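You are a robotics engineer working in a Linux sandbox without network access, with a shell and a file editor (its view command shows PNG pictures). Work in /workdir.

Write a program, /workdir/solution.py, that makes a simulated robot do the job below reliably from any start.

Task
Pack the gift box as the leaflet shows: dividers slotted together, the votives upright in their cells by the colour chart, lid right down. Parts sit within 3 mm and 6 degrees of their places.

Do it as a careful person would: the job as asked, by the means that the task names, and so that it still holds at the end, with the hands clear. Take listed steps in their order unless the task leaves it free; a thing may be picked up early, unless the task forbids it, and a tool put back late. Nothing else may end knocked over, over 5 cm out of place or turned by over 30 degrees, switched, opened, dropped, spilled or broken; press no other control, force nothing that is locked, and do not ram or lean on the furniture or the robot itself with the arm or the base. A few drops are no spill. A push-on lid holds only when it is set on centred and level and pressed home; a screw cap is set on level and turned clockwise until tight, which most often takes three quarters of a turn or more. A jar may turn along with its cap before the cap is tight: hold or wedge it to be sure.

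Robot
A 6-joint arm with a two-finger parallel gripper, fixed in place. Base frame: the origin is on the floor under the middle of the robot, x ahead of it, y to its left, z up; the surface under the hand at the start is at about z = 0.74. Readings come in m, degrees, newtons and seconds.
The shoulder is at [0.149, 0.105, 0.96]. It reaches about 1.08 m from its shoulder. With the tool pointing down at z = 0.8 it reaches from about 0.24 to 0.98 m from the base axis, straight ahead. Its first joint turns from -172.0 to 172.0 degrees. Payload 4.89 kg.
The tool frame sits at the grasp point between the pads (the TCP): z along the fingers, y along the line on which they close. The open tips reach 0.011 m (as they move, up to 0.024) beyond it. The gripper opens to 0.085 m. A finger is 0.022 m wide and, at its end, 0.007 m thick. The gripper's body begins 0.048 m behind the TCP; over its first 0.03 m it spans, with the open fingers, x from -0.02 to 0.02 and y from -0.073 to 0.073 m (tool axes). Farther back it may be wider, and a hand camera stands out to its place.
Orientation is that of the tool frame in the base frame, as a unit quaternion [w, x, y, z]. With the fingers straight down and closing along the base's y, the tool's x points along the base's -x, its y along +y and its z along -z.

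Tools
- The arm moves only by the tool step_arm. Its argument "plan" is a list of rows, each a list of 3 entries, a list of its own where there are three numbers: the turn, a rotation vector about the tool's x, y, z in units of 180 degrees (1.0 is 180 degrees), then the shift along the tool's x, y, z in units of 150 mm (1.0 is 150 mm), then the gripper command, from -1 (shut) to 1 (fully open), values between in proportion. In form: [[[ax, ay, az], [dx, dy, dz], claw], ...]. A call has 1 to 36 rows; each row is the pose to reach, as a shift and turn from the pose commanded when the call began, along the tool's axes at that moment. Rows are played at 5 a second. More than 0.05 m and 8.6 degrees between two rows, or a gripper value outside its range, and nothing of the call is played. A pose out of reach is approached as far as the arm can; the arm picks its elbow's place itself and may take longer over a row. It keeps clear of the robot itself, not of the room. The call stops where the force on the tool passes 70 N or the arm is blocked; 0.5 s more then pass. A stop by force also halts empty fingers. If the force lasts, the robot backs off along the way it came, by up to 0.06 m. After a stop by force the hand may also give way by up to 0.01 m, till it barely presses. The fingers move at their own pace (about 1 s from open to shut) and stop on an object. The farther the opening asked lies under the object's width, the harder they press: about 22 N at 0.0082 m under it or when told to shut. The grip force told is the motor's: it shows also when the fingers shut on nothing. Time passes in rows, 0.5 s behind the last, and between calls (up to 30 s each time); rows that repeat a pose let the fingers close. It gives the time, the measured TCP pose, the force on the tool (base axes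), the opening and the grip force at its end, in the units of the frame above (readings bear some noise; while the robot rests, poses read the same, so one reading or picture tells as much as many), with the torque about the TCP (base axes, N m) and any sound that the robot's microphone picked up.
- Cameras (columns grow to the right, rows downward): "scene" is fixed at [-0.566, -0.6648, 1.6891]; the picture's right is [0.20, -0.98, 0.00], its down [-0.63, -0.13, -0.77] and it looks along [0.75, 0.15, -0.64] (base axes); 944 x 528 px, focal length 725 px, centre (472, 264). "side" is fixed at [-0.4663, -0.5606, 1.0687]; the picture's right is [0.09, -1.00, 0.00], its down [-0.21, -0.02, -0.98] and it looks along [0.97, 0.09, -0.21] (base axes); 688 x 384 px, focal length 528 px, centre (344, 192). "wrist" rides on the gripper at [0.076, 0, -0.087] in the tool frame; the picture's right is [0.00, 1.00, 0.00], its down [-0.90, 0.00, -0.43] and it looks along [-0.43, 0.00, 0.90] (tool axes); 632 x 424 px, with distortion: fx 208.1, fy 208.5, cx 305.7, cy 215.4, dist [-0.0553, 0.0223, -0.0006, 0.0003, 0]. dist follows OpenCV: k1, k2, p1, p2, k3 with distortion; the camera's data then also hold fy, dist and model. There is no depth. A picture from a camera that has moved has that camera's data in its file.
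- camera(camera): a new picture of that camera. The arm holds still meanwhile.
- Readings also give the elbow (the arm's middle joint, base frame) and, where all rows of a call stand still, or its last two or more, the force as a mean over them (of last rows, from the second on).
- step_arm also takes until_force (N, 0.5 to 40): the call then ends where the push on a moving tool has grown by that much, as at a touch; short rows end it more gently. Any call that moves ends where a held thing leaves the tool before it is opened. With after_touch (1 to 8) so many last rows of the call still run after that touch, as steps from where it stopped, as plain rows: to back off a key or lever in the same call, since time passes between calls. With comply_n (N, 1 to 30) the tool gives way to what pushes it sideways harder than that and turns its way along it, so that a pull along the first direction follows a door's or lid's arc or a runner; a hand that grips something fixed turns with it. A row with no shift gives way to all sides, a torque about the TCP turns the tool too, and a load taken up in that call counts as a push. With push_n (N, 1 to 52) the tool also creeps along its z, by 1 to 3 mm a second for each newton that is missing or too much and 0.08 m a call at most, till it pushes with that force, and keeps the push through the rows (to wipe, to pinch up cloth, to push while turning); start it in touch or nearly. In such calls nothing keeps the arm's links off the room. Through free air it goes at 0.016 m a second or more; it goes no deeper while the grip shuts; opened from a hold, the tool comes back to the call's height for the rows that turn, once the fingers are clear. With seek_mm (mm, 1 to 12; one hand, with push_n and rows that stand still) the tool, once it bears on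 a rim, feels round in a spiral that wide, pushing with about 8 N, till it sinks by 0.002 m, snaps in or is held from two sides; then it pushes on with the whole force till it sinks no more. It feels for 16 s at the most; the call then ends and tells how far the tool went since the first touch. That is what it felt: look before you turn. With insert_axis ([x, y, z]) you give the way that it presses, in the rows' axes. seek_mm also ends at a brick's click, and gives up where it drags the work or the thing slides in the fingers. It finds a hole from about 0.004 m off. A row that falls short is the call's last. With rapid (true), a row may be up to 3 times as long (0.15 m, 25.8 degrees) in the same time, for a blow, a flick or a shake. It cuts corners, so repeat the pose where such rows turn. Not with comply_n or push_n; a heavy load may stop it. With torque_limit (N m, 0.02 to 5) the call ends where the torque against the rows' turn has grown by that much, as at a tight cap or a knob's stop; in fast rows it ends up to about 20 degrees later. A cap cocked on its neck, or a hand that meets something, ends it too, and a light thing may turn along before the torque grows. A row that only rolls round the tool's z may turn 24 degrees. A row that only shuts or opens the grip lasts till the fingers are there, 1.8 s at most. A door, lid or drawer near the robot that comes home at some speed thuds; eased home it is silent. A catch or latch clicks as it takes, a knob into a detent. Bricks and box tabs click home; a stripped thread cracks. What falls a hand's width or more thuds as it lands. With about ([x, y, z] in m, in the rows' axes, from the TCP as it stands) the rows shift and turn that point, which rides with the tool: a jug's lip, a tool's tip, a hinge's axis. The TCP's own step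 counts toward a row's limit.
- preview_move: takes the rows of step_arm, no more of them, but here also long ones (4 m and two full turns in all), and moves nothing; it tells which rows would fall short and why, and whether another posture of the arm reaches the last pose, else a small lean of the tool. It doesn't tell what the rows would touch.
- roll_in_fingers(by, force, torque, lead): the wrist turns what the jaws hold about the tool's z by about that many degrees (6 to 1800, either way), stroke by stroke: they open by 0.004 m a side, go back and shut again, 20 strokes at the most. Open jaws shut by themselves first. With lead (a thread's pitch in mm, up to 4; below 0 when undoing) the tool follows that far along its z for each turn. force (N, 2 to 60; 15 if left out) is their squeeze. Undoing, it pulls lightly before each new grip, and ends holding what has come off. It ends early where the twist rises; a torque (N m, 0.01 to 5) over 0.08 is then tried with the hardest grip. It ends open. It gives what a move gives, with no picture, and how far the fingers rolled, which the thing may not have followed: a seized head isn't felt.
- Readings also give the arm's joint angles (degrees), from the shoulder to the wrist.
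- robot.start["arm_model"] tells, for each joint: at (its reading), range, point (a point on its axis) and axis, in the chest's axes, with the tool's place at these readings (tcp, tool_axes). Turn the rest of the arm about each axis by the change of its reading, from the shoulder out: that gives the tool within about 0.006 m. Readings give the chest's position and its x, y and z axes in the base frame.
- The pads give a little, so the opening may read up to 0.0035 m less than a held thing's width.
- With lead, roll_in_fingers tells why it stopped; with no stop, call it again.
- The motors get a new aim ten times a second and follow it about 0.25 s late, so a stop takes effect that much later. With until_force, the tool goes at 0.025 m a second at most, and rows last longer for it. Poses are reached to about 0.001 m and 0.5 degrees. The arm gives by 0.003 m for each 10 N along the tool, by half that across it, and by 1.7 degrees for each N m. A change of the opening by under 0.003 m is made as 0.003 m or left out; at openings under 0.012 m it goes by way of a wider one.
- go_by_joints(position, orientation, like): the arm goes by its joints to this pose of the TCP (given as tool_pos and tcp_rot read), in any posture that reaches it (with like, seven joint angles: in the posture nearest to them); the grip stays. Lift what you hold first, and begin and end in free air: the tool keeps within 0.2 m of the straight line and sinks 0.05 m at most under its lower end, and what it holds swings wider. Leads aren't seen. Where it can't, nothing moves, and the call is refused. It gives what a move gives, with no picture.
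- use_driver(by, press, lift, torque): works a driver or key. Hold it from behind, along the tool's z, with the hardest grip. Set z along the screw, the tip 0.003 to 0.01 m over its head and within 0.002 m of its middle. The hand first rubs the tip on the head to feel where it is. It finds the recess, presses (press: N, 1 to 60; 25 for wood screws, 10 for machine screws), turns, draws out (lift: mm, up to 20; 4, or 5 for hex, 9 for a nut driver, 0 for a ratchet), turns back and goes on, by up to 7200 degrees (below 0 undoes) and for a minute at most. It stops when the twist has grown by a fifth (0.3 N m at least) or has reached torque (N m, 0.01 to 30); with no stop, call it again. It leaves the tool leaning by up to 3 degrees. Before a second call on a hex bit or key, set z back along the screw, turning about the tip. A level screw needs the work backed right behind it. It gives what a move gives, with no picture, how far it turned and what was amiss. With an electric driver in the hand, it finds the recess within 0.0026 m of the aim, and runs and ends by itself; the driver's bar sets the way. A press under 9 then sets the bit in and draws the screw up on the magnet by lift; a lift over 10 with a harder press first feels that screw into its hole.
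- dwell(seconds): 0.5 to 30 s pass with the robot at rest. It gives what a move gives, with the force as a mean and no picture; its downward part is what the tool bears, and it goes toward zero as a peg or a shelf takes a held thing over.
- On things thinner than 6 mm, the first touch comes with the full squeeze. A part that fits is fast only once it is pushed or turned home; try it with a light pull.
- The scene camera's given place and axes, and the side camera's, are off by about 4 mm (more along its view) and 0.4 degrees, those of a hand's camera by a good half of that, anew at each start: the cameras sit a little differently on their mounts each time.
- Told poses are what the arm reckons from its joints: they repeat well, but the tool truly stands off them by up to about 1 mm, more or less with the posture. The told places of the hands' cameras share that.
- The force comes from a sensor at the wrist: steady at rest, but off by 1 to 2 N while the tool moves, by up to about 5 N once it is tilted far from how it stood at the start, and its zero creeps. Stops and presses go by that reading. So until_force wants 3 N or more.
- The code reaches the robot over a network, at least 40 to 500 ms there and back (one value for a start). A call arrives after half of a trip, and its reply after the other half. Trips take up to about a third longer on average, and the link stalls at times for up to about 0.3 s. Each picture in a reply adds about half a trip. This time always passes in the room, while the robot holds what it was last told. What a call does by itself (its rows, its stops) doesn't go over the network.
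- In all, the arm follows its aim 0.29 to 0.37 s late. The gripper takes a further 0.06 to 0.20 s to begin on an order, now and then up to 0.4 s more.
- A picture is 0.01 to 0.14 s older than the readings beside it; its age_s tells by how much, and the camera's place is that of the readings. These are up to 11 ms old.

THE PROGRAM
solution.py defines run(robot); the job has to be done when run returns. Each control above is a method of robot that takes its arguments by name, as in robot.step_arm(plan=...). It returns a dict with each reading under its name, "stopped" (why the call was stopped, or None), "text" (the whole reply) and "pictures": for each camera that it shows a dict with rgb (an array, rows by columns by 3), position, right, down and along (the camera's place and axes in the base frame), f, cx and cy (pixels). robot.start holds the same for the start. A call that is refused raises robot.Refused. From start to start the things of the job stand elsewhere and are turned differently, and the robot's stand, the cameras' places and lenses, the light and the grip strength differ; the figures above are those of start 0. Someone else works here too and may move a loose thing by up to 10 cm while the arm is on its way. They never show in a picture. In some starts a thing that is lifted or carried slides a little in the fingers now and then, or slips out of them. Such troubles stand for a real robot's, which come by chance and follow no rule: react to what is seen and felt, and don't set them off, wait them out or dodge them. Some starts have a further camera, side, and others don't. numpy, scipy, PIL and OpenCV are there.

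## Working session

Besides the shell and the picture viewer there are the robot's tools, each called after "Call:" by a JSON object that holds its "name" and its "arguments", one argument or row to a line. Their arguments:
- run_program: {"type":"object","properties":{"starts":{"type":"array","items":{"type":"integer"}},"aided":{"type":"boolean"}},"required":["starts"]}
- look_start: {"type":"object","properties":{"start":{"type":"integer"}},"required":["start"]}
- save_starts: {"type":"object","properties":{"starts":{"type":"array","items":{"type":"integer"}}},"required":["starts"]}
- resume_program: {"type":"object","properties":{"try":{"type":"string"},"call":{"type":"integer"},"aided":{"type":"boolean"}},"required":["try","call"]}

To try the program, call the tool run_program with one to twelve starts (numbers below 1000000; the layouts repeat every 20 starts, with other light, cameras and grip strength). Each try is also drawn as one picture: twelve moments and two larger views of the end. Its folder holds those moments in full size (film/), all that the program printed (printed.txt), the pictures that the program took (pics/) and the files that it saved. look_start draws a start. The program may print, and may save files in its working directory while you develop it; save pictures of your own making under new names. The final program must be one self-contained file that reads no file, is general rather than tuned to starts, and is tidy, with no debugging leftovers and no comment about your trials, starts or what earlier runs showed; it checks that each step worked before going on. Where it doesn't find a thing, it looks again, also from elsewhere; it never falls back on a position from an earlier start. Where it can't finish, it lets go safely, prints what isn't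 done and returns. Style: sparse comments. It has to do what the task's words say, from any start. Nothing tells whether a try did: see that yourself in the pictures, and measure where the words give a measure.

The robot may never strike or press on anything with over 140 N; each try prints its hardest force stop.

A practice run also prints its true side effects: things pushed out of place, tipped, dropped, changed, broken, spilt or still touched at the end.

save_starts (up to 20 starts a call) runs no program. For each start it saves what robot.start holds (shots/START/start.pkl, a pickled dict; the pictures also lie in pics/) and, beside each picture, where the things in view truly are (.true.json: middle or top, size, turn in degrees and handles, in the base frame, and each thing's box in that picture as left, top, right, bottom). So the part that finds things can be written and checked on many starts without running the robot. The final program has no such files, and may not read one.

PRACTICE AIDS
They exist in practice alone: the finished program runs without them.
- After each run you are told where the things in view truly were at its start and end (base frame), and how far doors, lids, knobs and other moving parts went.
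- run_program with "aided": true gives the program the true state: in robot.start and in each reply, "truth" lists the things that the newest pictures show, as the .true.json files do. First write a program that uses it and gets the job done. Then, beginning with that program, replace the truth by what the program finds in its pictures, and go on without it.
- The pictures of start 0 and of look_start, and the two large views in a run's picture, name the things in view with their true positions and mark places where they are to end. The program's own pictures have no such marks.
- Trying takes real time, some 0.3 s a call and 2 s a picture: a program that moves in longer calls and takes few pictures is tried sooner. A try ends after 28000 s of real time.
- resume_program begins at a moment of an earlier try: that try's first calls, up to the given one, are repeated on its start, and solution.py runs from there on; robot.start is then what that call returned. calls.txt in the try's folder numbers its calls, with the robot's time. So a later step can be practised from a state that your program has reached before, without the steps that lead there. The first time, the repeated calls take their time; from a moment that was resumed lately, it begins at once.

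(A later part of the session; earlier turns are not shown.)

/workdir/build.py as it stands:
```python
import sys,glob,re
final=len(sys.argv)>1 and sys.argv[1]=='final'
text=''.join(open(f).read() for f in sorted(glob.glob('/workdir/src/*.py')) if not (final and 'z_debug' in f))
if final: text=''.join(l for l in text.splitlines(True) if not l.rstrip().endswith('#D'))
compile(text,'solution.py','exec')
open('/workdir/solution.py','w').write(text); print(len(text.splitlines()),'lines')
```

```bash
cd /workdir && cat src/f_job.py src/h_run.py src/z_debug.py
```

```text
def easiest(poses):
    return min(poses, key=lambda pose: abs(twist(pose)))


def retreat(pose):
    """The steepest way up that keeps the pads from rubbing on what is between them."""
    return unit(UP - pose[:3, 1] * pose[2, 1])


def backed(pose, distance):
    return frame(retreat(pose) * distance) @ pose


class Job(Bench):
    """Packs the box, step by step."""

    def sight(self, thing, limit):
        pose, share = thing.measure(self.hand.look())
        log('  sight', thing, round(share, 2), np.round((righted(pose) - thing.pose)[:3, 3] * 1e3, 1), round(tilt_of(pose), 1), err(pose, thing.kind))  #D
        if share < 0.6 or apart(righted(pose), thing.pose) > limit:
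            raise Setback(f'the {thing} is not where it was')
        return righted(pose)

    def reach_for(self, grasp):
        hand = self.hand
        if not (hand.move(backed(grasp, 0.03)) and hand.feel(grasp)):
            hand.move(backed(hand.aim, 0.03))
            raise Setback('the fingers touched something')

    def close_on(self, thing, width, opening=0.0):
        hand = self.hand
        wide = hand.opening
        hand.set_fingers(opening)
        log('  grip', hand.width, hand.reading['gripper_force'])  #D
        if not max(width - 0.004, width / 2) < hand.width < width + 0.003:
            hand.set_fingers(wide)
            hand.move(backed(hand.aim, 0.04))
            raise Setback(f'the grip missed the {thing}')
        self.loose = [other for other in self.loose if other is not thing]
        hand.load, hand.grip = thing.at(inverse(hand.aim) @ thing.pose), hand.width

    def pick(self, thing, grasp, opening, width):
        """Picks a thing that stands ready, looking at it from above and again before the fingers close."""
        self.failures.append(copy.copy(thing))
        self.travel(raised(grasp, 0.055), opening)
        seen = self.sight(thing, 0.01)
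        grasp, thing.pose = seen @ inverse(thing.pose) @ grasp, seen
        self.reach_for(grasp)
        self.sight(thing, 0.003)
        self.close_on(thing, width)
        self.failures.pop()

    def goal_for(self, pose, turns):
        """The hand's pose that sets the load at this pose, or at one that is the same but for a turn."""
        return easiest(pose @ level(0, 0, 0, k) @ inverse(self.hand.load.pose) for k in turns)

    def check_load(self, view, spread):
        """Measures how the load sits in the fingers now."""
        load = self.hand.load
        seen, share = fit([view], load.edges, view.tool @ load.pose, spread)
        log('  held', round(share, 2), np.round((inverse(view.tool @ load.pose) @ seen)[:3, 3] * 1e3, 1), np.round(Rotation.from_matrix((inverse(view.tool @ load.pose) @ seen)[:3, :3]).as_rotvec(degrees=True), 2), err(seen, load.kind))  #D
        if share > 0.55:
            load.pose = inverse(view.tool) @ seen
        return share > 0.55

    def release(self, opening):
        self.hand.let_go(opening)
        self.hand.move(backed(self.hand.aim, 0.05))

    def slot_card(self, holder, slot, mouth):
        """Lowers the held divider into a slot of the box or the rack. Returns how high it stays."""
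        hand = self.hand
        goal = self.goal_for(holder.pose @ slot, (0, 180))
        view = self.look_from(frame(0.012 * goal[:3, 0]) @ raised(goal, mouth + 0.014))
        self.refit(holder, view)
        self.check_load(view, (0.005, 0.001, 0, 0, 0, 0.02))
        goal = turned_like(holder.pose @ slot, goal @ hand.load.pose, 180) @ inverse(hand.load.pose)
        goal = dev_offset(goal, holder)  #D
        hand.move(raised(goal, mouth + 0.008))
        if hand.feel(raised(goal, mouth + 0.002), 6):
            hand.wiggle(raised(goal, mouth + 0.002), 0.008)
        hand.feel(raised(goal, -0.004), 6)
        hand.press(6)
        log('  seated', np.round((hand.pose - goal)[:3, 3] * 1e3, 1), hand.reading['contact_force'])  #D
        return hand.pose[2, 3] - goal[2, 3]

    def pack_card(self, card, place):
        hand = self.hand
        grasp = easiest(pointing_down(card.pose[:3, 3] + (0, 0, 0.034), yaw_of(card.pose) + k) for k in (0, 180))
        self.pick(card, grasp, 0.028, 0.0027)
        hand.move(raised(hand.aim, 0.025), stride=0.015)
        if self.slot_card(self.box, place.pose, RIM - FLOOR) > 0.008:
            hand.move(raised(hand.aim, 0.045), stride=0.015)
            raise Setback('the divider did not go down')
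        hand.let_go(0.016)
        hand.move(raised(hand.aim, 0.03))
        hand.set_fingers(0.0)
        top = carry(self.box.pose @ place.pose, (0, 0.0035, CARD_HEIGHT + tip_length(0)))
        home = pointing_down(top, facing(hand.aim))
        hand.feel(raised(home, -0.004), 4)
        hand.press(6)
        height = hand.pose[2, 3] - home[2, 3]
        log('  tamped', round(height * 1e3, 1), hand.reading['contact_force'])  #D
        hand.move(raised(home, 0.04))
        self.refit(self.box, hand.look())
        log('  placed', err(self.box.pose @ place.pose, 'card'))  #D
        if abs(height) > 0.002:
            raise Setback('the divider is not right down')
        self.packed.append(place)

    def pack_votive(self, votive, place):
        hand, points = self.hand, self.obstacles(votive)
        top = votive.pose[:3, 3] + (0, 0, VOTIVE_HEIGHT - 0.017 + tip_length(0.038))
        options = [pointing_down(top, yaw_of(self.box.pose) + k) for k in range(0, 360, 15)]
        grasp = max((pose for pose in options if abs(twist(pose)) < 98),
                    key=lambda pose: min(clearance(pose, 0.056, points), 0.012) - 2e-5 * abs(twist(pose)))
        votive.pose = level(*votive.pose[:3, 3], facing(grasp))
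        self.pick(votive, grasp, 0.056, 0.0385)
        diagonals = (45, 135, 225, 315)
        view = self.look_from(raised(self.goal_for(self.box.pose @ place.pose, diagonals), 0.072))
        self.refit(self.box, view)
        goal = self.goal_for(self.box.pose @ place.pose, diagonals)
        hand.move(raised(goal, 0.045))
        hand.feel(raised(goal, -0.006), 4)
        if hand.pose[2, 3] > goal[2, 3] + 0.002:
            hand.press(4)
        log('  seated', np.round((hand.pose - goal)[:3, 3] * 1e3, 1), hand.reading['contact_force'])  #D
        if hand.pose[2, 3] > goal[2, 3] + 0.014:
            raise Setback(f'the {votive} did not go down')
        self.release(0.048)
        view = hand.look()
        self.packed.append(place)
        self.refit(self.box, view)
        log('  placed', err(self.box.pose @ place.pose, 'votive'))  #D
        if not self.in_cell(place, view):
            self.packed.remove(place)
            raise Setback(f'the {votive} does not sit right')

    def centre_votives(self):
        """Sets down anew every votive that stands off the middle of its cell. True if there was none."""
        found = self.inspect_box()
        if not all(found.values()):
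            raise Setback('a votive is not in its cell')
        askew = [place for place, votive in found.items() if apart(votive.pose, self.box.pose @ place.pose) > 0.0026]
        askew = list(found)[:DEV.pop('askew', 0)] or askew  #D
        for place in askew:
            log('CENTRE', place, level=0)  #D
            self.packed.remove(place)
            self.pack_votive(found[place], place)
        return not askew

    def close(self):
        if not self.centre_votives():
            self.centre_votives()
        log('PACK lid')  #D
        hand, lid = self.hand, self.fixtures['lid']
        knob = lid.pose[:3, 3] + (0, 0, LID_HEIGHT + 0.0025 + tip_length(0.025))
        grasps = [pointing_down(knob, heading(knob), lean) for lean in (0, 8, 16, 24, 30)]
        grasp = next((pose for pose in grasps if hand.reaches(frame(0.01 * unit(knob * (1, 1, 0))) @ raised(pose, 0.09))), grasps[-1])
        self.pick(lid, grasp, 0.05, 0.0255)
        del self.fixtures['lid']
        seat, quarters = level(0, 0, 0.008), (0, 90, 180, 270)
        goal = self.goal_for(self.box.pose @ seat, quarters)
        view = self.look_from(frame(-0.07 * unit(goal[:3, 0] * (1, 1, 0))) @ raised(goal, 0.072))
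        self.refit(self.box, view)
        if not self.check_load(view, ANYHOW):
            raise Setback('the lid has shifted in the fingers')
        goal = self.goal_for(self.box.pose @ seat, quarters)
        hand.move(raised(goal, 0.072), raised(goal, 0.06))
        hand.feel(raised(goal, -0.008), 5)
        if hand.pose[2, 3] > goal[2, 3] + 0.015:
            hand.wiggle(at_height(goal, hand.pose[2, 3]), 0.005)
        hand.press(6)
        log('  touched', np.round((hand.pose - goal)[:3, 3] * 1e3, 1), hand.reading['contact_force'])  #D
        if hand.pose[2, 3] > goal[2, 3] + 0.012:
            raise Setback('the lid did not go down')
        hand.press(16)
        log('  seated', np.round((hand.pose - goal)[:3, 3] * 1e3, 1), hand.reading['contact_force'])  #D
        lid.pose = self.box.pose @ seat
        self.fixtures['lid'] = lid
        self.release(0.05)
        hand.move(raised(hand.aim, 0.03))
        lid.pose, share = fit([hand.look()], lid_edges, lid.pose, ANYHOW)
        offset = (inverse(self.box.pose @ seat) @ lid.pose)[:3, 3]
        log('  placed', round(share, 2), np.round(offset * 1e3, 1), round(tilt_of(lid.pose), 1), err(lid.pose, 'lid'))  #D
        if share < 0.6 or offset[2] > 0.003 or tilt_of(lid.pose) > 2 or np.linalg.norm(offset[:2]) > 0.006:
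            raise Setback('the lid is not right down')

    def pack(self):
        for place in self.places:
            if place not in self.packed:
                near = np.eye(4) if place.kind == 'card' else self.box.pose
                part = min((thing for thing in self.loose if thing.like(place)), key=lambda thing: apart(thing.pose, near))
                log('PACK', place)  #D
                (self.pack_card if place.kind == 'card' else self.pack_votive)(part, place)


class Packer(Rescuer):
    """Works towards the packed box from whatever state the table is in."""

    def attempt(self):
        """Takes the job one stage further. True once it is done."""
        if self.hand.load:
            self.set_down()
        if not self.places:
            self.survey()
        stray = self.take_stock()
        if DEV.get('stop') and not DEV['drop'] and not stray:  #D
            raise Stuck('all is ready again')  #D
        if stray:
            self.rescue(stray)
        elif len(self.packed) < len(self.places):
            self.pack()
        else:
            self.close()
            return True
        return False

    def withdraw(self):
        """Lowers whatever is still held until it touches, lets go of it and lifts the hand clear."""
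        hand = self.hand
        if hand.load:
            hand.feel(raised(hand.aim, -0.005 - underside(hand.aim, hand.width, hand.load)))
            self.release(hand.grip + 0.014)
        hand.move(at_height(hand.aim, max(hand.aim[2, 3], TABLE + 0.25)))

    def left_to_do(self):
        parts = [f'a {place}' for place in self.places if place not in self.packed]
        return ', '.join((parts if self.places else ['the dividers', 'the votives']) + ['the lid'])


def run(robot):
    job = Packer(robot)
    for _ in range(ATTEMPTS):
        try:
            if job.attempt():
                print('The box is packed and its lid is down.')
                break
        except (Setback, robot.Refused) as reason:
            if 'slipped' in str(reason) and DEBUG.pop('dropped', 0): log('SETBACK', reason); continue  #D
            print(f'Setback: {reason}.')
            log('SETBACK', reason, job.hand.reading['t'])  #D
        except Stuck as reason:
            if DEV.get('stop'): print(reason); break  #D
            print(f'Giving up: {reason}. Not in place: {job.left_to_do()}.')
            break
        except Exception:  #D
            dump()  #D
            raise  #D
    else:
        print(f'Giving up after too many setbacks. Not in place: {job.left_to_do()}.')
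    with contextlib.suppress(Setback, robot.Refused):
        job.withdraw()
    dump()  #D


import pickle
np.set_printoptions(suppress=True, linewidth=220)
DEBUG = {'truth': [], 'shots': [], 'lines': [], 'plays': []}


def ps(T):
    return f'({T[0,3]:.4f},{T[1,3]:.4f},{T[2,3]:.4f}) yaw {yaw_of(T):.2f} tilt {tilt_of(T):.1f}'


def log(*items, level=1):
    line = ' '.join(str(item) for item in items)
    DEBUG['lines'].append(line)
    if level == 0:
        print(line)


def keep(reply, view, hand):
    truth = reply.get('truth') or []
    if isinstance(truth, dict):
        truth = truth.get('things') or truth.get('wrist') or truth
        if isinstance(truth, dict):
            truth = truth.get('things', [])
    DEBUG['truth'] = truth
    picture = dict(reply['pictures']['wrist'])
    picture['rgb'] = cv2.imencode('.png', picture['rgb'])[1]
    DEBUG['shots'].append(dict(picture=picture, truth=truth, width=hand.width, mount=hand.mount, white=hand.white, t=hand.reading['t'], line=len(DEBUG['lines'])))
    log('   shot', len(DEBUG['shots']) - 1, level=2)


def note(hand):
    DEBUG['plays'].append(dict(t=hand.reading['t'], pose=hand.pose, width=hand.width, truth=hand.reading.get('truth'), text=hand.reading['text'], line=len(DEBUG['lines'])))


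import json, os
DEV = json.load(open('/workdir/dev.json')) if os.path.exists('/workdir/dev.json') else {}
RNG = np.random.default_rng()


def dev_offset(goal, holder):
    if 'offset' not in DEV or holder.kind != 'box':
        return goal
    a = RNG.uniform(0, 2 * np.pi)
    d, yaw = DEV['offset'][0] * np.array([np.cos(a), np.sin(a)]), RNG.choice([-1, 1]) * DEV['offset'][1]
    log('  offset', np.round(d, 1), yaw)
    return goal @ level(d[0] / 1e3, d[1] / 1e3, 0, yaw)


_play = Hand.play


def dev_play(self, poses, **options):
    """Lets go of the load at a random point of a carry, to practise the recoveries."""
    drops = DEV.get('drop', [])
    if self.load and drops and not options and getattr(self, 'carrying', False):
        if DEBUG.get('load') is not self.load:
            DEBUG['load'] = self.load
            DEBUG['at'] = None
            if self.load.kind == drops[0][0] and RNG.random() < drops[0][1] and not DEBUG.get('rescuing'):
                DEBUG['at'] = RNG.uniform(*drops[0][2:4])
        if DEBUG['at'] is not None:
            goal, start = DEBUG['goal'], DEBUG['start']
            for k, pose in enumerate(poses):
                if 1 - apart(pose, goal) / apart(start, goal) >= DEBUG['at'] - 1e-6:
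                    plan = self.rows(poses[:k + 3])
                    for row in plan[k:]:
                        row[2] = (self.width + 0.008) / 0.0425 - 1
                    self.reading = self.robot.step_arm(plan=plan)
                    self.aim, self.unsure = self.pose, True
                    log('DROPPED', self.load, round(DEBUG['at'], 2), self.reading['t'], level=0)
                    drops.pop(0)
                    DEBUG['dropped'] = 1
                    DEBUG['at'] = None
                    return _play(self, [self.aim] * 2)
    return _play(self, poses, **options)


Hand.play = dev_play
_travel = Bench.travel


def dev_travel(self, goal, opening=None):
    DEBUG['goal'], DEBUG['start'] = goal, self.hand.aim
    self.hand.carrying = True
    try:
        return _travel(self, goal, opening)
    finally:
        self.hand.carrying = False


Bench.travel = dev_travel


def err(pose, name, full=False):
    name = {'box': 'gift box', 'card': 'card divider', 'lid': 'gift lid', 'rack': 'divider rack'}.get(name, name)
    half = {'gift box': .02, 'card divider': .015, 'votive': .028, 'gift lid': .042, 'divider rack': .011}[name]
    things = [t for t in DEBUG['truth'] if t['name'] == name]
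    tag = f"#{len(DEBUG['shots']) - 1}"
    if not things:
        return tag
    centre = carry(pose, [0, 0, half])
    t = min(things, key=lambda t: np.linalg.norm(t['centre'] - centre))
    period = 180 if 'divider' in name else 90
    return f"{tag} [truth-est {np.round((t['centre'] - centre) * 1e3, 1)} yaw {0 if name == 'votive' else wrap(t['yaw'] - yaw_of(pose), period):.1f} tilt {t['tilt']}]"


def dump():
    pickle.dump(DEBUG['shots'], open('shots.pkl', 'wb'))
    open('log.txt', 'w').write('\n'.join(DEBUG['lines']) + '\n')
    pickle.dump(DEBUG['plays'], open('plays.pkl', 'wb'))
```

```bash
cd /workdir && cat src/g_rescue.py; cat lib.py short.sh show.py ed.py; ls; ls runs 2>/dev/null | tail -20
```

```text
def palette(thing):
    shades = {'card': WOOD, 'rack': WOOD, 'knob': WOOD, 'lid': 'green|ribbon', 'box': 'green'}
    return shades.get(thing.kind) or (shaded(thing.sort) if thing.sort else '|'.join(KINDS))


def roughness(view, blur):
    light = cv2.GaussianBlur(np.log(view.channel('light') + 10), (0, 0), 0.7)
    slope = np.hypot(cv2.Sobel(light, -1, 1, 0), cv2.Sobel(light, -1, 0, 1)) / 8
    return cv2.GaussianBlur(np.clip(slope / 0.04 - 0.2, 0, 1) * (1 - view.hidden), (0, 0), blur)


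def likeness(view, area, rim, body, poses):
    """For each pose, the sum of one map over the body's outline and of another along it."""
    corners = view.project(body @ poses[:, :3, :3].transpose(0, 2, 1) + poses[:, None, :3, 3])
    corners = np.clip(corners, 0, np.array(area.shape[::-1]) - 2)
    lows, highs = corners.min(1).astype(int), corners.max(1).astype(int) + 2
    scores = []
    for points, (left, top), (right, bottom) in zip(np.int32((corners - lows[:, None]) * 16), lows, highs):
        hull, mask = cv2.convexHull(points), np.zeros((bottom - top, right - left), np.uint8)
        cv2.polylines(mask, [hull], True, 1, shift=4)
        along = cv2.mean(rim[top:bottom, left:right], mask)[0] * cv2.arcLength(hull, True) / 16
        cv2.fillConvexPoly(mask, hull, 1, shift=4)
        scores.append(along + cv2.mean(area[top:bottom, left:right], mask)[0] * cv2.contourArea(hull) / 256)
    return np.array(scores)


def locate(views, evidence, part, spot):
    """Finds a part in any attitude, by a random search for the outline that suits the views best."""
    random, body = np.random.default_rng(0), BODIES[part.kind]
    middle = (body.min(0) + body.max(0)) / 2
    size = np.ptp(body, axis=0)
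    body = (body - middle)[::3 if part.kind == 'votive' else 1]
    count = 3000
    rolls = 0.3 if part.kind == 'lid' else 3
    angles = np.c_[random.uniform(-np.pi, np.pi, count), random.normal(0, 0.2, count), random.normal(0, rolls, count)]
    poses = np.tile(np.eye(4), (count, 1, 1))
    poses[:, :3, :3] = Rotation.from_euler('ZYX', angles).as_matrix()
    poses[:, :3, 3] = spot + random.normal(0, (0.006, 0.006, 0.012), (count, 3)) + poses[:, :3, 0] * random.uniform(0, size[0] / 2.2, (count, 1))
    for blur, kept, rounds, shift in ((3, 60, 6, 0.005), (2, 24, 10, 0.003), (1, 8, 14, 0.0015), (0.6, 3, 16, 0.0007)):
        maps = []
        for view, colour in zip(views, evidence):
            rough = roughness(view, blur)
            maps.append((view, colour + (colour == 0) * (1 - view.hidden) * np.float32(0.1 - 0.7 * rough * (part.kind == 'card')), 3 * rough))

        def score(options):
            return sum(likeness(*item, body, options) for item in maps)

        scores = score(poses)
        best = np.argsort(-scores)[:kept]
        poses, scores = poses[best], scores[best]
        lever = np.hypot(size[[1, 0, 0]], size[[2, 2, 1]]) / 2
        for _ in range(rounds):
            steps = random.normal(0, shift, (kept * 12, 6)) * (random.random((kept * 12, 6)) < 0.5)
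            moves = np.tile(np.eye(4), (len(steps), 1, 1))
            moves[:, :3, 3], moves[:, :3, :3] = steps[:, :3], Rotation.from_rotvec(steps[:, 3:] / lever).as_matrix()
            tried = np.repeat(poses, 12, 0) @ moves
            gains = score(tried).reshape(kept, 12)
            better = gains.max(1) > scores
            poses[better] = tried.reshape(kept, 12, 4, 4)[np.arange(kept), gains.argmax(1)][better]
            scores = np.maximum(scores, gains.max(1))
    return poses[scores.argmax()] @ frame(-middle)


def right_way_up(views, part, pose):
    """Of the two ends or edges that a stray part could stand on, picks the one it should."""
    if part.kind == 'lid':
        return fit(views, lid_edges, pose, ANYHOW)[0]
    height = BODIES[part.kind][:, 2].max()
    options = [pose, pose @ frame((0, 0, height), turn('x', 180))]
    if part.kind == 'votive':
        fits = [fit(views, part.edges, option, (0.01, 0.01, 0.01, 0.2, 0.2, 0), (4, 2, 1)) for option in options]
        log('  ends', [round(share, 2) for _, share in fits])  #D
        return max(fits, key=lambda item: item[1])[0]
    slots = grid([-GROOVE, GROOVE], [0], np.linspace(0.019, 0.026, 4))
    slots = np.vstack([slots + (x, 0, 0) for x in (-0.002, 0, 0.002)])
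    marks = [sum(view.read(roughness(view, 0.6), view.project(carry(option, slots))).mean()
                 * abs(unit(view.pose[:3, 3] - pose[:3, 3]) @ pose[:3, 1]) for view in views) for option in options]
    log('  slots', np.round(marks, 2))  #D
    return options[np.argmax(marks) if part.sort == 'up' else np.argmin(marks)]


class Grip:
    """A way to hold a part. Poses are the hand's in the part's frame: as it closes, and once the part has settled."""

    def __init__(self, pose, opening, width, merit, roll=0, light=False):
        self.settled, self.opening, self.width, self.light = pose, opening, width, light
        tips = frame((0, 0, tip_length(width) - 0.004))
        self.pose = pose @ tips @ frame(axes=turn('x', roll)) @ inverse(tips)
        self.merit = merit - abs(roll) / (100 if light else 30)


def tips_at(point, axes, beyond, width):
    return frame(np.array(point) + axes[:, 2] * (beyond - tip_length(width)), axes)


def grips(kind):
    both = [DOWN, DOWN @ turn('z', 180)]
    if kind == 'lid':
        return [Grip(tips_at((0, 0, LID_HEIGHT + 0.011), turn('z', yaw) @ DOWN @ turn('y', -lean), 0.008 - lean / 6000, 0.025),
                     0.05, 0.0255, -lean / 30) for yaw in range(0, 360, 15) for lean in (0, 15, 30)]
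    if kind == 'votive':
        merits = {0: 3, 15: 2.8, 30: 2.6, 40: 2.4, 50: 2, 70: 0, 90: 0, 110: 0}
        return [Grip(tips_at((0, 0, 0.04 if slant < 60 else 0.027), turn('z', yaw) @ turn('y', slant) @ axes, 0.008, 0.038),
                     opening, 0.0385, merit - (opening < 0.05) / 2)
                for slant, merit in merits.items() for yaw in range(0, 360, 15) for axes in both for opening in (0.058, 0.047)]
    found = []
    for x in (0, -0.02, 0.02, -0.04, 0.04):
        for axes in both:
            for flip, merit in ((np.eye(4), 4), (frame((0, 0, CARD_HEIGHT), turn('x', 180)), 0)):
                found += [Grip(flip @ tips_at((x, 0, CARD_HEIGHT), turn('y', pitch) @ axes, depth, 0), opening, 0.0027,
                               merit - abs(x) * 15 - abs(pitch) / 40 + depth * 50 + opening * 20, roll)
                          for pitch in (0, -20, 20) for roll in (0, -15, 15, -28, 28)
                          for depth in (0.009, 0.017) for opening in (0.014, 0.024)]
            found += [Grip(tips_at((x, 0, CARD_HEIGHT / 2), turn('x', side) @ axes, depth, 0.03), opening, CARD_HEIGHT,
                           1.5 - abs(x) * 15 + depth * 100 + opening * 20, roll, light=True)
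                      for side in (90, -90) for roll in range(-15, 16, 3)
                      for depth in (0.0005, 0.002, 0.0035, 0.005) for opening in (0.037, 0.046)]
    return found


def gaze(spot, yaw, slant, distance):
    """The hand's pose from which its camera sees the spot, this far off the vertical."""
    pose = pointing_down((0, 0, 0), yaw, slant - 17)
    eye = spot + distance * turn('z', yaw) @ (-np.sin(np.radians(slant)), 0, np.cos(np.radians(slant)))
    return frame(eye - pose[:3, :3] @ CAMERA_AT) @ pose


class Rescuer(Job):
    """Gets parts that have fallen or jammed back to where they can be picked as usual."""

    def evidence(self, view, part):
        """+1 where the part's colour shows and no known thing accounts for it, -1 where another colour shows."""
        known = self.everything()
        known += [Thing('knob', thing.pose) for thing in known if thing.kind == 'lid']
        hulls = {'knob': np.vstack([ring(0.014, z, 8) for z in (LID_HEIGHT, 0.085)]), 'rack': RACK, 'box': BOX, **SOLIDS, **BODIES}
        explained = np.zeros_like(view.hidden)
        for thing in known:
            if set(palette(thing).split('|')) & set(palette(part).split('|')):
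                explained |= view.outline(carry(thing.pose, hulls[thing.kind]))
        explained = cv2.dilate(explained, np.ones((7, 7), np.uint8))
        shown = view.layer(palette(part))
        return np.float32((shown * (1 - explained) + shown - 1) * (1 - view.hidden))

    def spot_stray(self, views, part, hint, radius):
        """The place near the hint where most of the part's colour is unaccounted for, or None."""
        steps = np.linspace(-radius, radius, 201)
        maps = [self.evidence(view, part) for view in views]
        planes = []
        for z in np.arange(0.002, 0.08, 0.006):
            points = grid(hint[0] + steps, hint[1] + steps, [TABLE + z]).reshape(len(steps), -1, 3)
            seen = np.array([view.read(found, view.project(points)) for view, found in zip(views, maps)])
            planes.append(((seen > 0.5).sum(0) >= 2) & ((seen < -0.5).sum(0) < len(views) / 4))
        planes = np.array(planes)
        density = ndimage.gaussian_filter(np.float32(planes.any(0)), 1.5 / radius)
        weighted = density * np.exp(-np.hypot(steps[:, None], steps) / 0.25)
        i, j = np.unravel_index(weighted.argmax(), density.shape)
        log('  stray density', round(float(density[i, j]), 2), (hint[0] + steps[i]).round(3), (hint[1] + steps[j]).round(3))  #D
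        if density[i, j] < 0.02:
            return None
        layers, rows, columns = np.nonzero(planes)
        near = np.hypot(steps[rows] - steps[i], steps[columns] - steps[j]) < (0.04 if part.kind == 'votive' else 0.16)
        height = 0.002 + 0.006 * layers[near].mean()
        return np.array([hint[0] + steps[rows[near]].mean(), hint[1] + steps[columns[near]].mean(), TABLE + height])

    def find_stray(self, part):
        hint = self.box.pose[:3, 3] if self.hand.left_at is None else self.hand.left_at
        spot = self.spot_stray(self.views, part, hint, 0.55)
        if spot is None:
            spot = self.spot_stray(self.views + self.overviews(hint, wide=True), part, hint, 0.7)
        if spot is None:
            spot = np.array([*hint[:2], TABLE + 0.025])
        first = len(DEBUG['shots'])  #D
        views = self.close_views(spot, part)
        spot = self.spot_stray(views, part, spot, 0.2)
        pickle.dump(dict(first=first, count=len(views), spot=spot, hint=hint, part=vars(part), things=[vars(t) for t in self.everything() if t is not part]), open(f'stray{first}.pkl', 'wb'))  #D
        if spot is None:
            raise Setback(f'the {part} was not found')
        pose = locate(views, [self.evidence(view, part) for view in views], part, spot)
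        return part.at(right_way_up(views, part, pose))

    def close_views(self, spot, part):
        views, points = [], self.obstacles()
        distance = {'votive': 0.21, 'card': 0.24, 'lid': 0.33}[part.kind]
        for yaw, slant in ((-95, 30), (-12, 35), (-12, 5), (70, 30)):
            options = [gaze(spot, heading(spot) - 12 + (yaw + 12) * share, slant, distance + extra)
                       for share in (1, 0.7, 0.4) for extra in (0, 0.05)]
            pose = next((pose for pose in options if clearance(pose, 0.085, points) > 0.02 and self.hand.reaches(pose)), None)
            if pose is not None:
                views.append(self.look_from(pose))
        return views

    def choose(self, options, opening_of, points, load=None):
        """Of (merit, pose, extra) options, the best one with room for the hand that the arm can reach."""
        hand, ranked = self.hand, []
        options = [(merit - lean_of(pose) / 40 - max(0, abs(twist(pose)) - 60) / 60, pose, extra)
                   for merit, pose, extra in options if lean_of(pose) < 60 and abs(twist(pose)) < 135]
        for merit, pose, extra in sorted(options, key=lambda option: -option[0]):
            if len(ranked) >= 12 and merit < sorted(item[0] for item in ranked)[-12]:
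                break
            opening = opening_of(extra)
            if min(underside(pose, opening), underside(pose, min(opening, 0.036))) > -0.0015 * (lean_of(pose) < 5):
                room = min(clearance(backed(pose, back), opening, points, load) for back in (0, 0.012, 0.025, 0.05))
                if room > 0.0015:
                    ranked.append((merit + 200 * (min(room, 0.008) - 0.008), pose, extra))
        for merit, pose, extra in sorted(ranked, key=lambda option: -option[0])[:12]:
            hover = backed(pose, 0.05)
            log('  option', round(merit, 2), ps(pose), round(twist(pose)), round(clearance(pose, opening_of(extra), points, load), 4), round(underside(pose, opening_of(extra)), 4))  #D
            if hand.reaches(*self.route(hand.aim, hover, opening_of(extra), hand.load), hover, pose):
                return pose, extra
        return None, None

    def rescue(self, part):
        DEBUG['rescuing'] = True  #D
        hand, stray = self.hand, self.find_stray(part)
        log('STRAY', stray, ps(stray.pose), err(stray.pose, stray.kind).split('[truth-est')[-1], level=0)  #D
        points = self.obstacles()
        self.loose.append(stray)
        options = [(grip.merit, stray.pose @ grip.pose, grip) for grip in grips(stray.kind)]
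        grasp, grip = self.choose(options, lambda grip: grip.opening, points)
        if grip is None:
            raise Setback(f'there is no room to take hold of the {stray}')
        log('GRIP', 'light' if grip.light else '', round(grip.merit, 2), grip.opening, np.round(grip.pose[:3, 3], 3), 'lean', round(lean_of(grasp)), level=0)  #D
        self.travel(backed(grasp, 0.05), grip.opening)
        hand.look()  #D
        hand.move(backed(grasp, 0.025))
        if not hand.feel(grasp, 3.5):
            short = hand.pose[2, 3] - grasp[2, 3]
            log('  short', round(short * 1e3, 1))  #D
            if short > 0.005:
                hand.move(backed(hand.aim, 0.04))
                raise Setback('the fingers touched something')
        hand.look()  #D
        self.close_on(stray, grip.width, grip.width - 0.002 if grip.light else 0.0)
        hand.load.pose = inverse(grip.settled)
        hand.move(backed(hand.aim, 0.05), stride=0.012)
        hand.look()  #D
        self.set_down()
        DEBUG['rescuing'] = False  #D

    def set_down(self):
        """Puts what the hand holds where it can be picked as usual, or at least more easily."""
        hand, load = self.hand, self.hand.load
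        hand.move(backed(hand.aim, max(0.0, 0.08 - underside(hand.aim, hand.width, load))), stride=0.015)
        upright = load.pose[:3, :3].T
        if load.kind == 'card' and hand.grip > 0.015:
            self.prop_up()
        elif load.kind == 'card' and upright[2, 2] < 0:
            self.into_rack()
        elif load.kind == 'card':
            self.onto_table([DOWN @ turn('x', roll) for roll in (25, -25)])
        else:
            self.onto_table([upright, DOWN])

    def into_rack(self):
        rack = self.fixtures['rack']
        slots = [level(0, y, CARD_FOOT) for y in RACK_SLOTS]
        free = [slot for slot in slots if all(apart(rack.pose @ slot, thing.pose) > 0.02 for thing in self.loose)]
        self.slot_card(rack, max(free, key=lambda slot: apart(rack.pose @ slot, np.eye(4))), 0.01)
        self.release(0.016)

    def onto_table(self, attitudes):
        hand, load = self.hand, self.hand.load
        body, options = BODIES[load.kind], []
        spots = self.free_spots({'card': 0.05, 'votive': 0.035, 'lid': 0.11}[load.kind])
        for rank, axes in enumerate(attitudes):
            for yaw in range(0, 360, 30):
                pose = frame(axes=turn('z', yaw) @ axes)
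                corners = carry(pose @ load.pose, body)
                foot = np.append(corners[:, :2].mean(0), corners[:, 2].min())
                top = (pose @ load.pose)[:2, 2]
                options += [(-4 * rank - 0.05 * k - top @ unit(spot[:2]), frame(spot - foot) @ pose, None)
                            for k, spot in enumerate(spots)]
        opening = hand.grip + 0.014
        goal, _ = self.choose(options, lambda _: opening, self.obstacles(), load)
        if goal is None:
            raise Stuck(f'there is no room to put down the {load}')
        self.travel(raised(goal, 0.04))
        if hand.feel(raised(goal, -0.025), 3.5):
            raise Setback(f'the {load} found no support')
        log('  down', np.round((hand.pose - goal)[:3, 3] * 1e3, 1), hand.reading['contact_force'], ps(goal))  #D
        hand.look()  #D
        if load.kind == 'lid':
            hand.press(6)
            self.fixtures['lid'] = load.at(goal @ load.pose)
        self.release(opening)
        hand.look()  #D

    def prop_up(self):
        """Leans a divider that is held by its edges against an end of the rack, where its faces can be gripped."""
        hand, rack, opening, options = self.hand, self.fixtures['rack'], 0.036, []
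        for end in (0, 180):
            slope = rack.pose @ level(0, 0, 0, end) @ frame((0, 0.0845, 0.022), turn('x', 45))
            for face in (0, 180):
                pose = slope @ level(0, 0, -0.018, face) @ inverse(hand.load.pose)
                options.append((0, frame(slope[:3, 2] * 1.4 * (0.0007 - underside(pose, opening))) @ pose, None))
        goal, _ = self.choose(options, lambda _: opening, self.obstacles(rack))
        if goal is None:
            raise Stuck('there is no room to stand the divider up')
        self.travel(backed(goal, 0.05))
        hand.move(backed(goal, 0.02))
        hand.feel(goal, 3.5)
        log('  leaned', np.round((hand.pose - goal)[:3, 3] * 1e3, 1), hand.reading['contact_force'], ps(goal))  #D
        hand.look()  #D
        hand.let_go(opening)
        hand.look()  #D
        # Rolling about the lower fingertip lets the divider's foot slide off its pad.
        lower = -np.sign(goal[2, 1])
        pivot = frame((0, lower * (opening / 2 + 0.007), tip_length(opening)))
        hand.move(hand.aim @ pivot @ frame(axes=turn('x', -25 * lower)) @ inverse(pivot), stride=0.003)
        hand.look()  #D
        hand.move(backed(hand.aim, 0.05), stride=0.01)
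        hand.look()  #D
import glob
for f in sorted(glob.glob('/workdir/src/*.py')): exec(compile(open(f).read(),f,'exec'))
import pickle,json,time,sys
np.set_printoptions(suppress=True,linewidth=200,precision=4)
def rundir(run):
    a,_,b=str(run).partition('.')
    return sorted(glob.glob(f'/workdir/runs/{int(a):03d}_start'+(b or '*')))[0]
def shots(run): return pickle.load(open(rundir(run)+'/shots.pkl','rb'))
def plays(run): return pickle.load(open(rundir(run)+'/plays.pkl','rb'))
def view_of(s,mount=None):
    p=dict(s['picture']); p['rgb']=cv2.imdecode(p['rgb'],1)
    v=View(p,s['mount'] if mount is None else mount,s['width'],s['white']); v.raw=p['rgb']; return v
def draw(v,sets=(),scale=2,crop=None,mask=False,text=None):
    im=v.raw[...,::-1].copy()
    if mask: im[v.hidden>0]=im[v.hidden>0]//2+np.uint8([60,0,60])
    x0,y0,x1,y1=crop or (0,0,im.shape[1],im.shape[0])
    im=cv2.resize(im[y0:y1,x0:x1],None,fx=scale,fy=scale,interpolation=cv2.INTER_CUBIC)
    for pts,col in sets:
        uv=pts if np.shape(pts)[-1]==2 else v.project(pts)
        for u in (uv-[x0,y0]+.5)*scale-.5: cv2.circle(im,(int(u[0]*8),int(u[1]*8)),8,col,-1,cv2.LINE_AA,3)
    if text: cv2.putText(im,str(text),(5,18),0,.6,(0,0,255),2)
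    return im
def sheet(ims,cols=2,name='a'):
    h=max(i.shape[0] for i in ims); w=max(i.shape[1] for i in ims)
    ims=[cv2.copyMakeBorder(i,0,h-i.shape[0],0,w-i.shape[1],0) for i in ims]
    ims+=[np.zeros_like(ims[0])]*(-len(ims)%cols)
    cv2.imwrite(f'/workdir/pics/{name}.png',np.vstack([np.hstack(ims[k:k+cols]) for k in range(0,len(ims),cols)]))
#!/bin/bash
# short.sh RUN START from-pattern lines
sed -n "/$3/,\$p" /workdir/runs/$(printf %03d $1)_start$2/log.txt | grep -v -E '^   (shot|preview every)|^(pink|blue|yellow|box|lid|chart|leaflet|rack) ' | { if [ "$5" = p ]; then cat; else grep -v '^   play'; fi; } | head -$4 | cut -c1-${6:-175}
from lib import *
S=shots(sys.argv[1]); idx=[int(a) for a in sys.argv[2:]]
sc=1.4 if len(idx)<=4 else 1
sheet([draw(view_of(S[i]),scale=sc,text=f"#{i} t={S[i]['t']}") for i in idx],2 if len(idx)<=4 else 3)
def sub(f,old,new,count=1):
    f='/workdir/src/'+f; s=open(f).read(); assert s.count(old)>=1,(f,old); assert count==0 or s.count(old)==count,(f,old,s.count(old)); open(f,'w').write(s.replace(old,new))
def block(f,start,end,new):
    f='/workdir/src/'+f; s=open(f).read(); a=s.index(start); b=len(s) if end is None else s.index(end,a+1); open(f,'w').write(s[:a]+new+s[b:])
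build.py
dev.json
dump.py
ed.py
lib.py
lib2.py
loc.py
moves.py
pics
runs
short.sh
shots
show.py
slides.py
solution.py
src
src_v1
start0
stats.py
t1.py
t10.py
t11.py
t12.py
t13.py
t14.py
t15.py
t16.py
t17.py
t18.py
t19.py
t2.py
t20.py
t21.py
t22.py
t23.py
t3.py
t4.py
t5.py
t6.py
t7.py
t8.py
t9.py
vis.py
014_start35
014_start36
014_start37
014_start38
014_start39
015_start29
015_start32
015_start35
015_start36
016_start40
016_start41
016_start42
016_start43
017_start44
017_start45
017_start46
018_start44
018_start47
018_start48
018_start49
```

```bash
cd /workdir && echo '{}' > dev.json && python3 build.py final && wc -l solution.py && python3 -m pyflakes solution.py 2>/dev/null; grep -n -E 'DEV|DEBUG|log\(' solution.py | head
```

```text
1486 lines
1486 solution.py
19:# log(red / green) and log(blue / green), relative to the table top
125:        logs = np.log(cv2.blur(raw, (5, 5))[::3, ::3].reshape(-1, 3) + 4)
136:        red, blue = np.log(smooth[..., 0] / smooth[..., 1]), np.log(smooth[..., 2] / smooth[..., 1])
1153:    light = cv2.GaussianBlur(np.log(view.channel('light') + 10), (0, 0), 0.7)
```

Call:
{"name": "run_program", "arguments": {
  "starts": [50,51,52,53,54,55]
}}

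```text
start 50: the program ran to its end; ended at 490 s after 259 calls; force stops 0; side effects: none; picture: runs/019_start50/film.png
truly, at the start (base frame, m): gift box middle [0.448, -0.226, 0.76], turned -157.0 degrees; card divider middle [0.65, -0.082, 0.767], turned -144.0 degrees; card divider middle [0.674, -0.114, 0.767], turned -144.0 degrees; card divider middle [0.697, -0.146, 0.767], turned -144.0 degrees; card divider middle [0.721, -0.178, 0.767], turned -144.0 degrees; votive middle [0.267, -0.327, 0.768], turned -114.0 degrees; votive middle [0.372, -0.363, 0.768], turned 53.0 degrees; votive middle [0.517, -0.402, 0.768], turned 56.0 degrees; votive middle [0.221, -0.403, 0.768], turned -173.0 degrees; votive middle [0.326, -0.466, 0.768], turned 84.0 degrees; votive middle [0.421, -0.436, 0.768], turned 90.0 degrees; votive middle [0.157, -0.497, 0.768], turned 64.0 degrees; votive middle [0.258, -0.538, 0.768], turned 148.0 degrees; votive middle [0.239, -0.615, 0.768], turned -174.0 degrees; gift lid middle [0.848, 0.049, 0.782], turned 175.0 degrees; colour chart middle [0.384, -0.667, 0.809], turned -154.0 degrees
truly, at the end (base frame, m): gift box middle [0.451, -0.228, 0.76], turned -156.0 degrees; card divider middle [0.46, -0.25, 0.763], turned -156.0 degrees; card divider middle [0.441, -0.206, 0.763], turned -156.0 degrees; card divider middle [0.429, -0.238, 0.763], turned 114.0 degrees; card divider middle [0.473, -0.218, 0.763], turned 114.0 degrees; votive middle [0.476, -0.166, 0.776], turned -69.0 degrees; votive middle [0.427, -0.292, 0.776], turned 113.0 degrees; votive middle [0.451, -0.228, 0.776], turned 86.0 degrees; votive middle [0.433, -0.185, 0.776], turned -127.0 degrees; votive middle [0.408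, -0.248, 0.776], turned 129.0 degrees; votive middle [0.514, -0.253, 0.776], turned 120.0 degrees; votive middle [0.495, -0.208, 0.776], turned 125.0 degrees; votive middle [0.471, -0.271, 0.776], turned -151.0 degrees; votive middle [0.389, -0.204, 0.776], turned -121.0 degrees; gift lid middle [0.451, -0.228, 0.79], turned 113.0 degrees; divider rack middle [0.686, -0.13, 0.751], turned -143.0 degrees
The box is packed and its lid is down.

start 51: the program ran to its end; ended at 423 s after 257 calls; force stops 0; side effects: none; picture: runs/019_start51/film.png
truly, at the start (base frame, m): gift box middle [0.606, -0.364, 0.76], turned -54.0 degrees; card divider middle [0.692, -0.189, 0.767], turned -135.0 degrees; card divider middle [0.72, -0.217, 0.767], turned -135.0 degrees; card divider middle [0.748, -0.245, 0.767], turned -135.0 degrees; card divider middle [0.777, -0.274, 0.767], turned -135.0 degrees; votive middle [0.381, -0.357, 0.768], turned -134.0 degrees; votive middle [0.46, -0.495, 0.768], turned -156.0 degrees; votive middle [0.594, -0.551, 0.768], turned -75.0 degrees; votive middle [0.338, -0.444, 0.768], turned 43.0 degrees; votive middle [0.391, -0.528, 0.768], turned -165.0 degrees; votive middle [0.48, -0.629, 0.768], turned -32.0 degrees; votive middle [0.288, -0.529, 0.768], turned -24.0 degrees; votive middle [0.313, -0.605, 0.768], turned -132.0 degrees; votive middle [0.39, -0.677, 0.768], turned -62.0 degrees; gift lid middle [0.891, 0.037, 0.782], turned -61.0 degrees; divider rack middle [0.734, -0.231, 0.751], turned -135.0 degrees
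truly, at the end (base frame, m): gift box middle [0.606, -0.363, 0.76], turned -55.0 degrees; card divider middle [0.62, -0.383, 0.763], turned -145.0 degrees; card divider middle [0.592, -0.344, 0.763], turned -145.0 degrees; card divider middle [0.587, -0.377, 0.763], turned 125.0 degrees; card divider middle [0.626, -0.349, 0.763], turned 125.0 degrees; votive middle [0.619, -0.297, 0.776], turned -89.0 degrees; votive middle [0.607, -0.362, 0.776], turned -111.0 degrees; votive middle [0.595, -0.429, 0.776], turned -30.0 degrees; votive middle [0.568, -0.39, 0.776], turned 103.0 degrees; votive middle [0.674, -0.375, 0.776], turned -105.0 degrees; votive middle [0.58, -0.324, 0.776], turned 24.0 degrees; votive middle [0.635, -0.402, 0.776], turned 36.0 degrees; votive middle [0.646, -0.335, 0.776], turned -70.0 degrees; votive middle [0.541, -0.351, 0.776], turned -2.0 degrees; gift lid middle [0.607, -0.363, 0.79], turned -145.0 degrees; divider rack middle [0.734, -0.231, 0.751], turned -135.0 degrees
The box is packed and its lid is down.

start 52: the program ran to its end; ended at 551 s after 305 calls; force stops 0; side effects: none; picture: runs/019_start52/film.png
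truly, at the start (base frame, m): gift box middle [0.416, -0.362, 0.76], turned 139.0 degrees; card divider middle [0.48, -0.169, 0.767], turned -129.0 degrees; card divider middle [0.511, -0.194, 0.767], turned -129.0 degrees; card divider middle [0.542, -0.219, 0.767], turned -129.0 degrees; card divider middle [0.573, -0.245, 0.767], turned -129.0 degrees; votive middle [0.234, -0.438, 0.768], turned 86.0 degrees; votive middle [0.358, -0.499, 0.768], turned 134.0 degrees; votive middle [0.357, -0.594, 0.768], turned 18.0 degrees; votive middle [0.201, -0.349, 0.768], turned -26.0 degrees; votive middle [0.149, -0.481, 0.768], turned 24.0 degrees; votive middle [0.291, -0.54, 0.768], turned 32.0 degrees; votive middle [0.034, -0.614, 0.768], turned -20.0 degrees; votive middle [0.201, -0.529, 0.768], turned 16.0 degrees; votive middle [0.285, -0.709, 0.768], turned -148.0 degrees; gift lid middle [0.769, -0.1, 0.782], turned -95.0 degrees; divider rack middle [0.527, -0.207, 0.751], turned -129.0 degrees
truly, at the end (base frame, m): gift box middle [0.419, -0.364, 0.76], turned 139.0 degrees; card divider middle [0.437, -0.38, 0.763], turned 49.0 degrees; card divider middle [0.401, -0.349, 0.763], turned 49.0 degrees; card divider middle [0.403, -0.383, 0.763], turned 139.0 degrees; card divider middle [0.435, -0.346, 0.763], turned 139.0 degrees; votive middle [0.419, -0.364, 0.776], turned 71.0 degrees; votive middle [0.424, -0.432, 0.776], turned 119.0 degrees; votive middle [0.414, -0.298, 0.776], turned 3.0 degrees; votive middle [0.388, -0.401, 0.776], turned -41.0 degrees; votive middle [0.384, -0.334, 0.776], turned 24.0 degrees; votive middle [0.487, -0.36, 0.776], turned 17.0 degrees; votive middle [0.352, -0.37, 0.776], turned -5.0 degrees; votive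 middle [0.455, -0.397, 0.776], turned 16.0 degrees; votive middle [0.45, -0.329, 0.776], turned -163.0 degrees; gift lid middle [0.419, -0.365, 0.79], turned -131.0 degrees; divider rack middle [0.528, -0.207, 0.751], turned -130.0 degrees
Setback: the yellow votive is not where it was.
Setback: the lid did not go down.
The box is packed and its lid is down.

start 53: the program ran to its end; ended at 422 s after 261 calls; force stops 0; side effects: none; picture: runs/019_start53/film.png
truly, at the start (base frame, m): gift box middle [0.506, -0.323, 0.76], turned -130.0 degrees; card divider middle [0.541, -0.09, 0.767], turned -127.0 degrees; card divider middle [0.574, -0.113, 0.767], turned -127.0 degrees; card divider middle [0.606, -0.137, 0.767], turned -127.0 degrees; card divider middle [0.638, -0.161, 0.767], turned -127.0 degrees; votive middle [0.289, -0.312, 0.768], turned -142.0 degrees; votive middle [0.35, -0.411, 0.768], turned -57.0 degrees; votive middle [0.42, -0.451, 0.768], turned -28.0 degrees; votive middle [0.261, -0.45, 0.768], turned 41.0 degrees; votive middle [0.354, -0.499, 0.768], turned 122.0 degrees; votive middle [0.472, -0.611, 0.768], turned -178.0 degrees; votive middle [0.224, -0.518, 0.768], turned -139.0 degrees; votive middle [0.225, -0.676, 0.768], turned -145.0 degrees; votive middle [0.351, -0.623, 0.768], turned -134.0 degrees; gift lid middle [0.883, -0.037, 0.782], turned -77.0 degrees
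truly, at the end (base frame, m): gift box middle [0.504, -0.325, 0.76], turned -129.0 degrees; card divider middle [0.523, -0.34, 0.763], turned 51.0 degrees; card divider middle [0.486, -0.31, 0.763], turned 51.0 degrees; card divider middle [0.489, -0.344, 0.763], turned 141.0 degrees; card divider middle [0.52, -0.306, 0.763], turned 141.0 degrees; votive middle [0.498, -0.259, 0.776], turned -82.0 degrees; votive middle [0.504, -0.326, 0.776], turned -87.0 degrees; votive middle [0.511, -0.393, 0.776], turned -58.0 degrees; votive middle [0.474, -0.362, 0.776], turned 26.0 degrees; votive middle [0.571, -0.319, 0.776], turned 107.0 degrees; votive middle [0.468, -0.296, 0.776], turned 168.0 degrees; votive middle [0.534, -0.29, 0.776], turned -140.0 degrees; votive middle [0.437, -0.332, 0.776], turned -145.0 degrees; votive middle [0.541, -0.356, 0.776], turned -149.0 degrees; gift lid middle [0.505, -0.324, 0.79], turned -129.0 degrees; leaflet middle [0.718, -0.446, 0.873], turned -144.0 degrees
The box is packed and its lid is down.

start 54: the program ran to its end; ended at 226 s after 132 calls; force stops 0; side effects: none; picture: runs/019_start54/film.png
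truly, at the start (base frame, m): gift box middle [0.361, -0.398, 0.76], turned 72.0 degrees; card divider middle [0.489, -0.224, 0.767], turned -106.0 degrees; card divider middle [0.527, -0.236, 0.767], turned -106.0 degrees; card divider middle [0.566, -0.247, 0.767], turned -106.0 degrees; card divider middle [0.604, -0.258, 0.767], turned -106.0 degrees; votive middle [0.168, -0.424, 0.768], turned 56.0 degrees; votive middle [0.225, -0.488, 0.768], turned 29.0 degrees; votive middle [0.298, -0.637, 0.768], turned -129.0 degrees; votive middle [0.093, -0.545, 0.768], turned 21.0 degrees; votive middle [0.286, -0.543, 0.768], turned 137.0 degrees; votive middle [0.216, -0.577, 0.768], turned 65.0 degrees; votive middle [0.089, -0.676, 0.768], turned -96.0 degrees; votive middle [0.161, -0.656, 0.768], turned -53.0 degrees; votive middle [0.192, -0.746, 0.768], turned -73.0 degrees; gift lid middle [0.756, -0.073, 0.782], turned -167.0 degrees
truly, at the end (base frame, m): gift box middle [0.361, -0.397, 0.76], turned 72.0 degrees; card divider middle [0.383, -0.405, 0.763], turned -108.0 degrees; card divider middle [0.338, -0.389, 0.763], turned -108.0 degrees; card divider middle [0.353, -0.42, 0.763], turned -18.0 degrees; card divider middle [0.615, -0.262, 0.763], turned -103.0 degrees; votive middle [0.168, -0.424, 0.768], turned 56.0 degrees; votive middle [0.225, -0.488, 0.768], turned 29.0 degrees; votive middle [0.298, -0.637, 0.768], turned -129.0 degrees; votive middle [0.093, -0.545, 0.768], turned 21.0 degrees; votive middle [0.286, -0.543, 0.768], turned 137.0 degrees; votive middle [0.216, -0.577, 0.768], turned 65.0 degrees; votive middle [0.089, -0.676, 0.768], turned -96.0 degrees; votive middle [0.161, -0.656, 0.768], turned -53.0 degrees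; votive middle [0.192, -0.746, 0.768], turned -73.0 degrees; gift lid middle [0.756, -0.073, 0.782], turned -167.0 degrees; divider rack middle [0.546, -0.241, 0.751], turned -106.0 degrees
Setback: the divider (slots down) slipped out of the fingers.
Giving up: there is no room to stand the divider up. Not in place: a divider (slots down), a pink votive, a pink votive, a pink votive, a blue votive, a blue votive, a blue votive, a yellow votive, a yellow votive, a yellow votive, the lid.

start 55: the program ran to its end; ended at 458 s after 258 calls; force stops 0; side effects: none; picture: runs/019_start55/film.png
truly, at the start (base frame, m): gift box middle [0.54, -0.31, 0.76], turned 138.0 degrees; card divider middle [0.637, -0.11, 0.767], turned -154.0 degrees; card divider middle [0.654, -0.146, 0.767], turned -154.0 degrees; card divider middle [0.672, -0.181, 0.767], turned -154.0 degrees; card divider middle [0.69, -0.217, 0.767], turned -154.0 degrees; votive middle [0.42, -0.412, 0.768], turned -72.0 degrees; votive middle [0.458, -0.485, 0.768], turned -42.0 degrees; votive middle [0.516, -0.62, 0.768], turned 55.0 degrees; votive middle [0.318, -0.397, 0.768], turned 44.0 degrees; votive middle [0.284, -0.489, 0.768], turned 97.0 degrees; votive middle [0.427, -0.546, 0.768], turned 16.0 degrees; votive middle [0.217, -0.451, 0.768], turned 159.0 degrees; votive middle [0.291, -0.603, 0.768], turned 157.0 degrees; votive middle [0.365, -0.642, 0.768], turned -97.0 degrees; gift lid middle [0.832, 0.014, 0.782], turned 167.0 degrees; colour chart middle [0.488, -0.779, 0.809], turned -167.0 degrees
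truly, at the end (base frame, m): gift box middle [0.542, -0.312, 0.76], turned 139.0 degrees; card divider middle [0.56, -0.328, 0.763], turned 49.0 degrees; card divider middle [0.524, -0.296, 0.763], turned -131.0 degrees; card divider middle [0.526, -0.33, 0.763], turned 139.0 degrees; card divider middle [0.558, -0.294, 0.763], turned 138.0 degrees; votive middle [0.546, -0.38, 0.776], turned -102.0 degrees; votive middle [0.543, -0.312, 0.776], turned -57.0 degrees; votive middle [0.537, -0.245, 0.776], turned 116.0 degrees; votive middle [0.61, -0.309, 0.776], turned 104.0 degrees; votive middle [0.507, -0.28, 0.776], turned 172.0 degrees; votive middle [0.51, -0.349, 0.776], turned 1.0 degrees; votive middle [0.577, -0.344, 0.776], turned 145.0 degrees; votive middle [0.475, -0.317, 0.776], turned 142.0 degrees; votive middle [0.574, -0.277, 0.776], turned -22.0 degrees; gift lid middle [0.543, -0.312, 0.79], turned 138.0 degrees; divider rack middle [0.663, -0.164, 0.751], turned -154.0 degrees
The box is packed and its lid is down.
```

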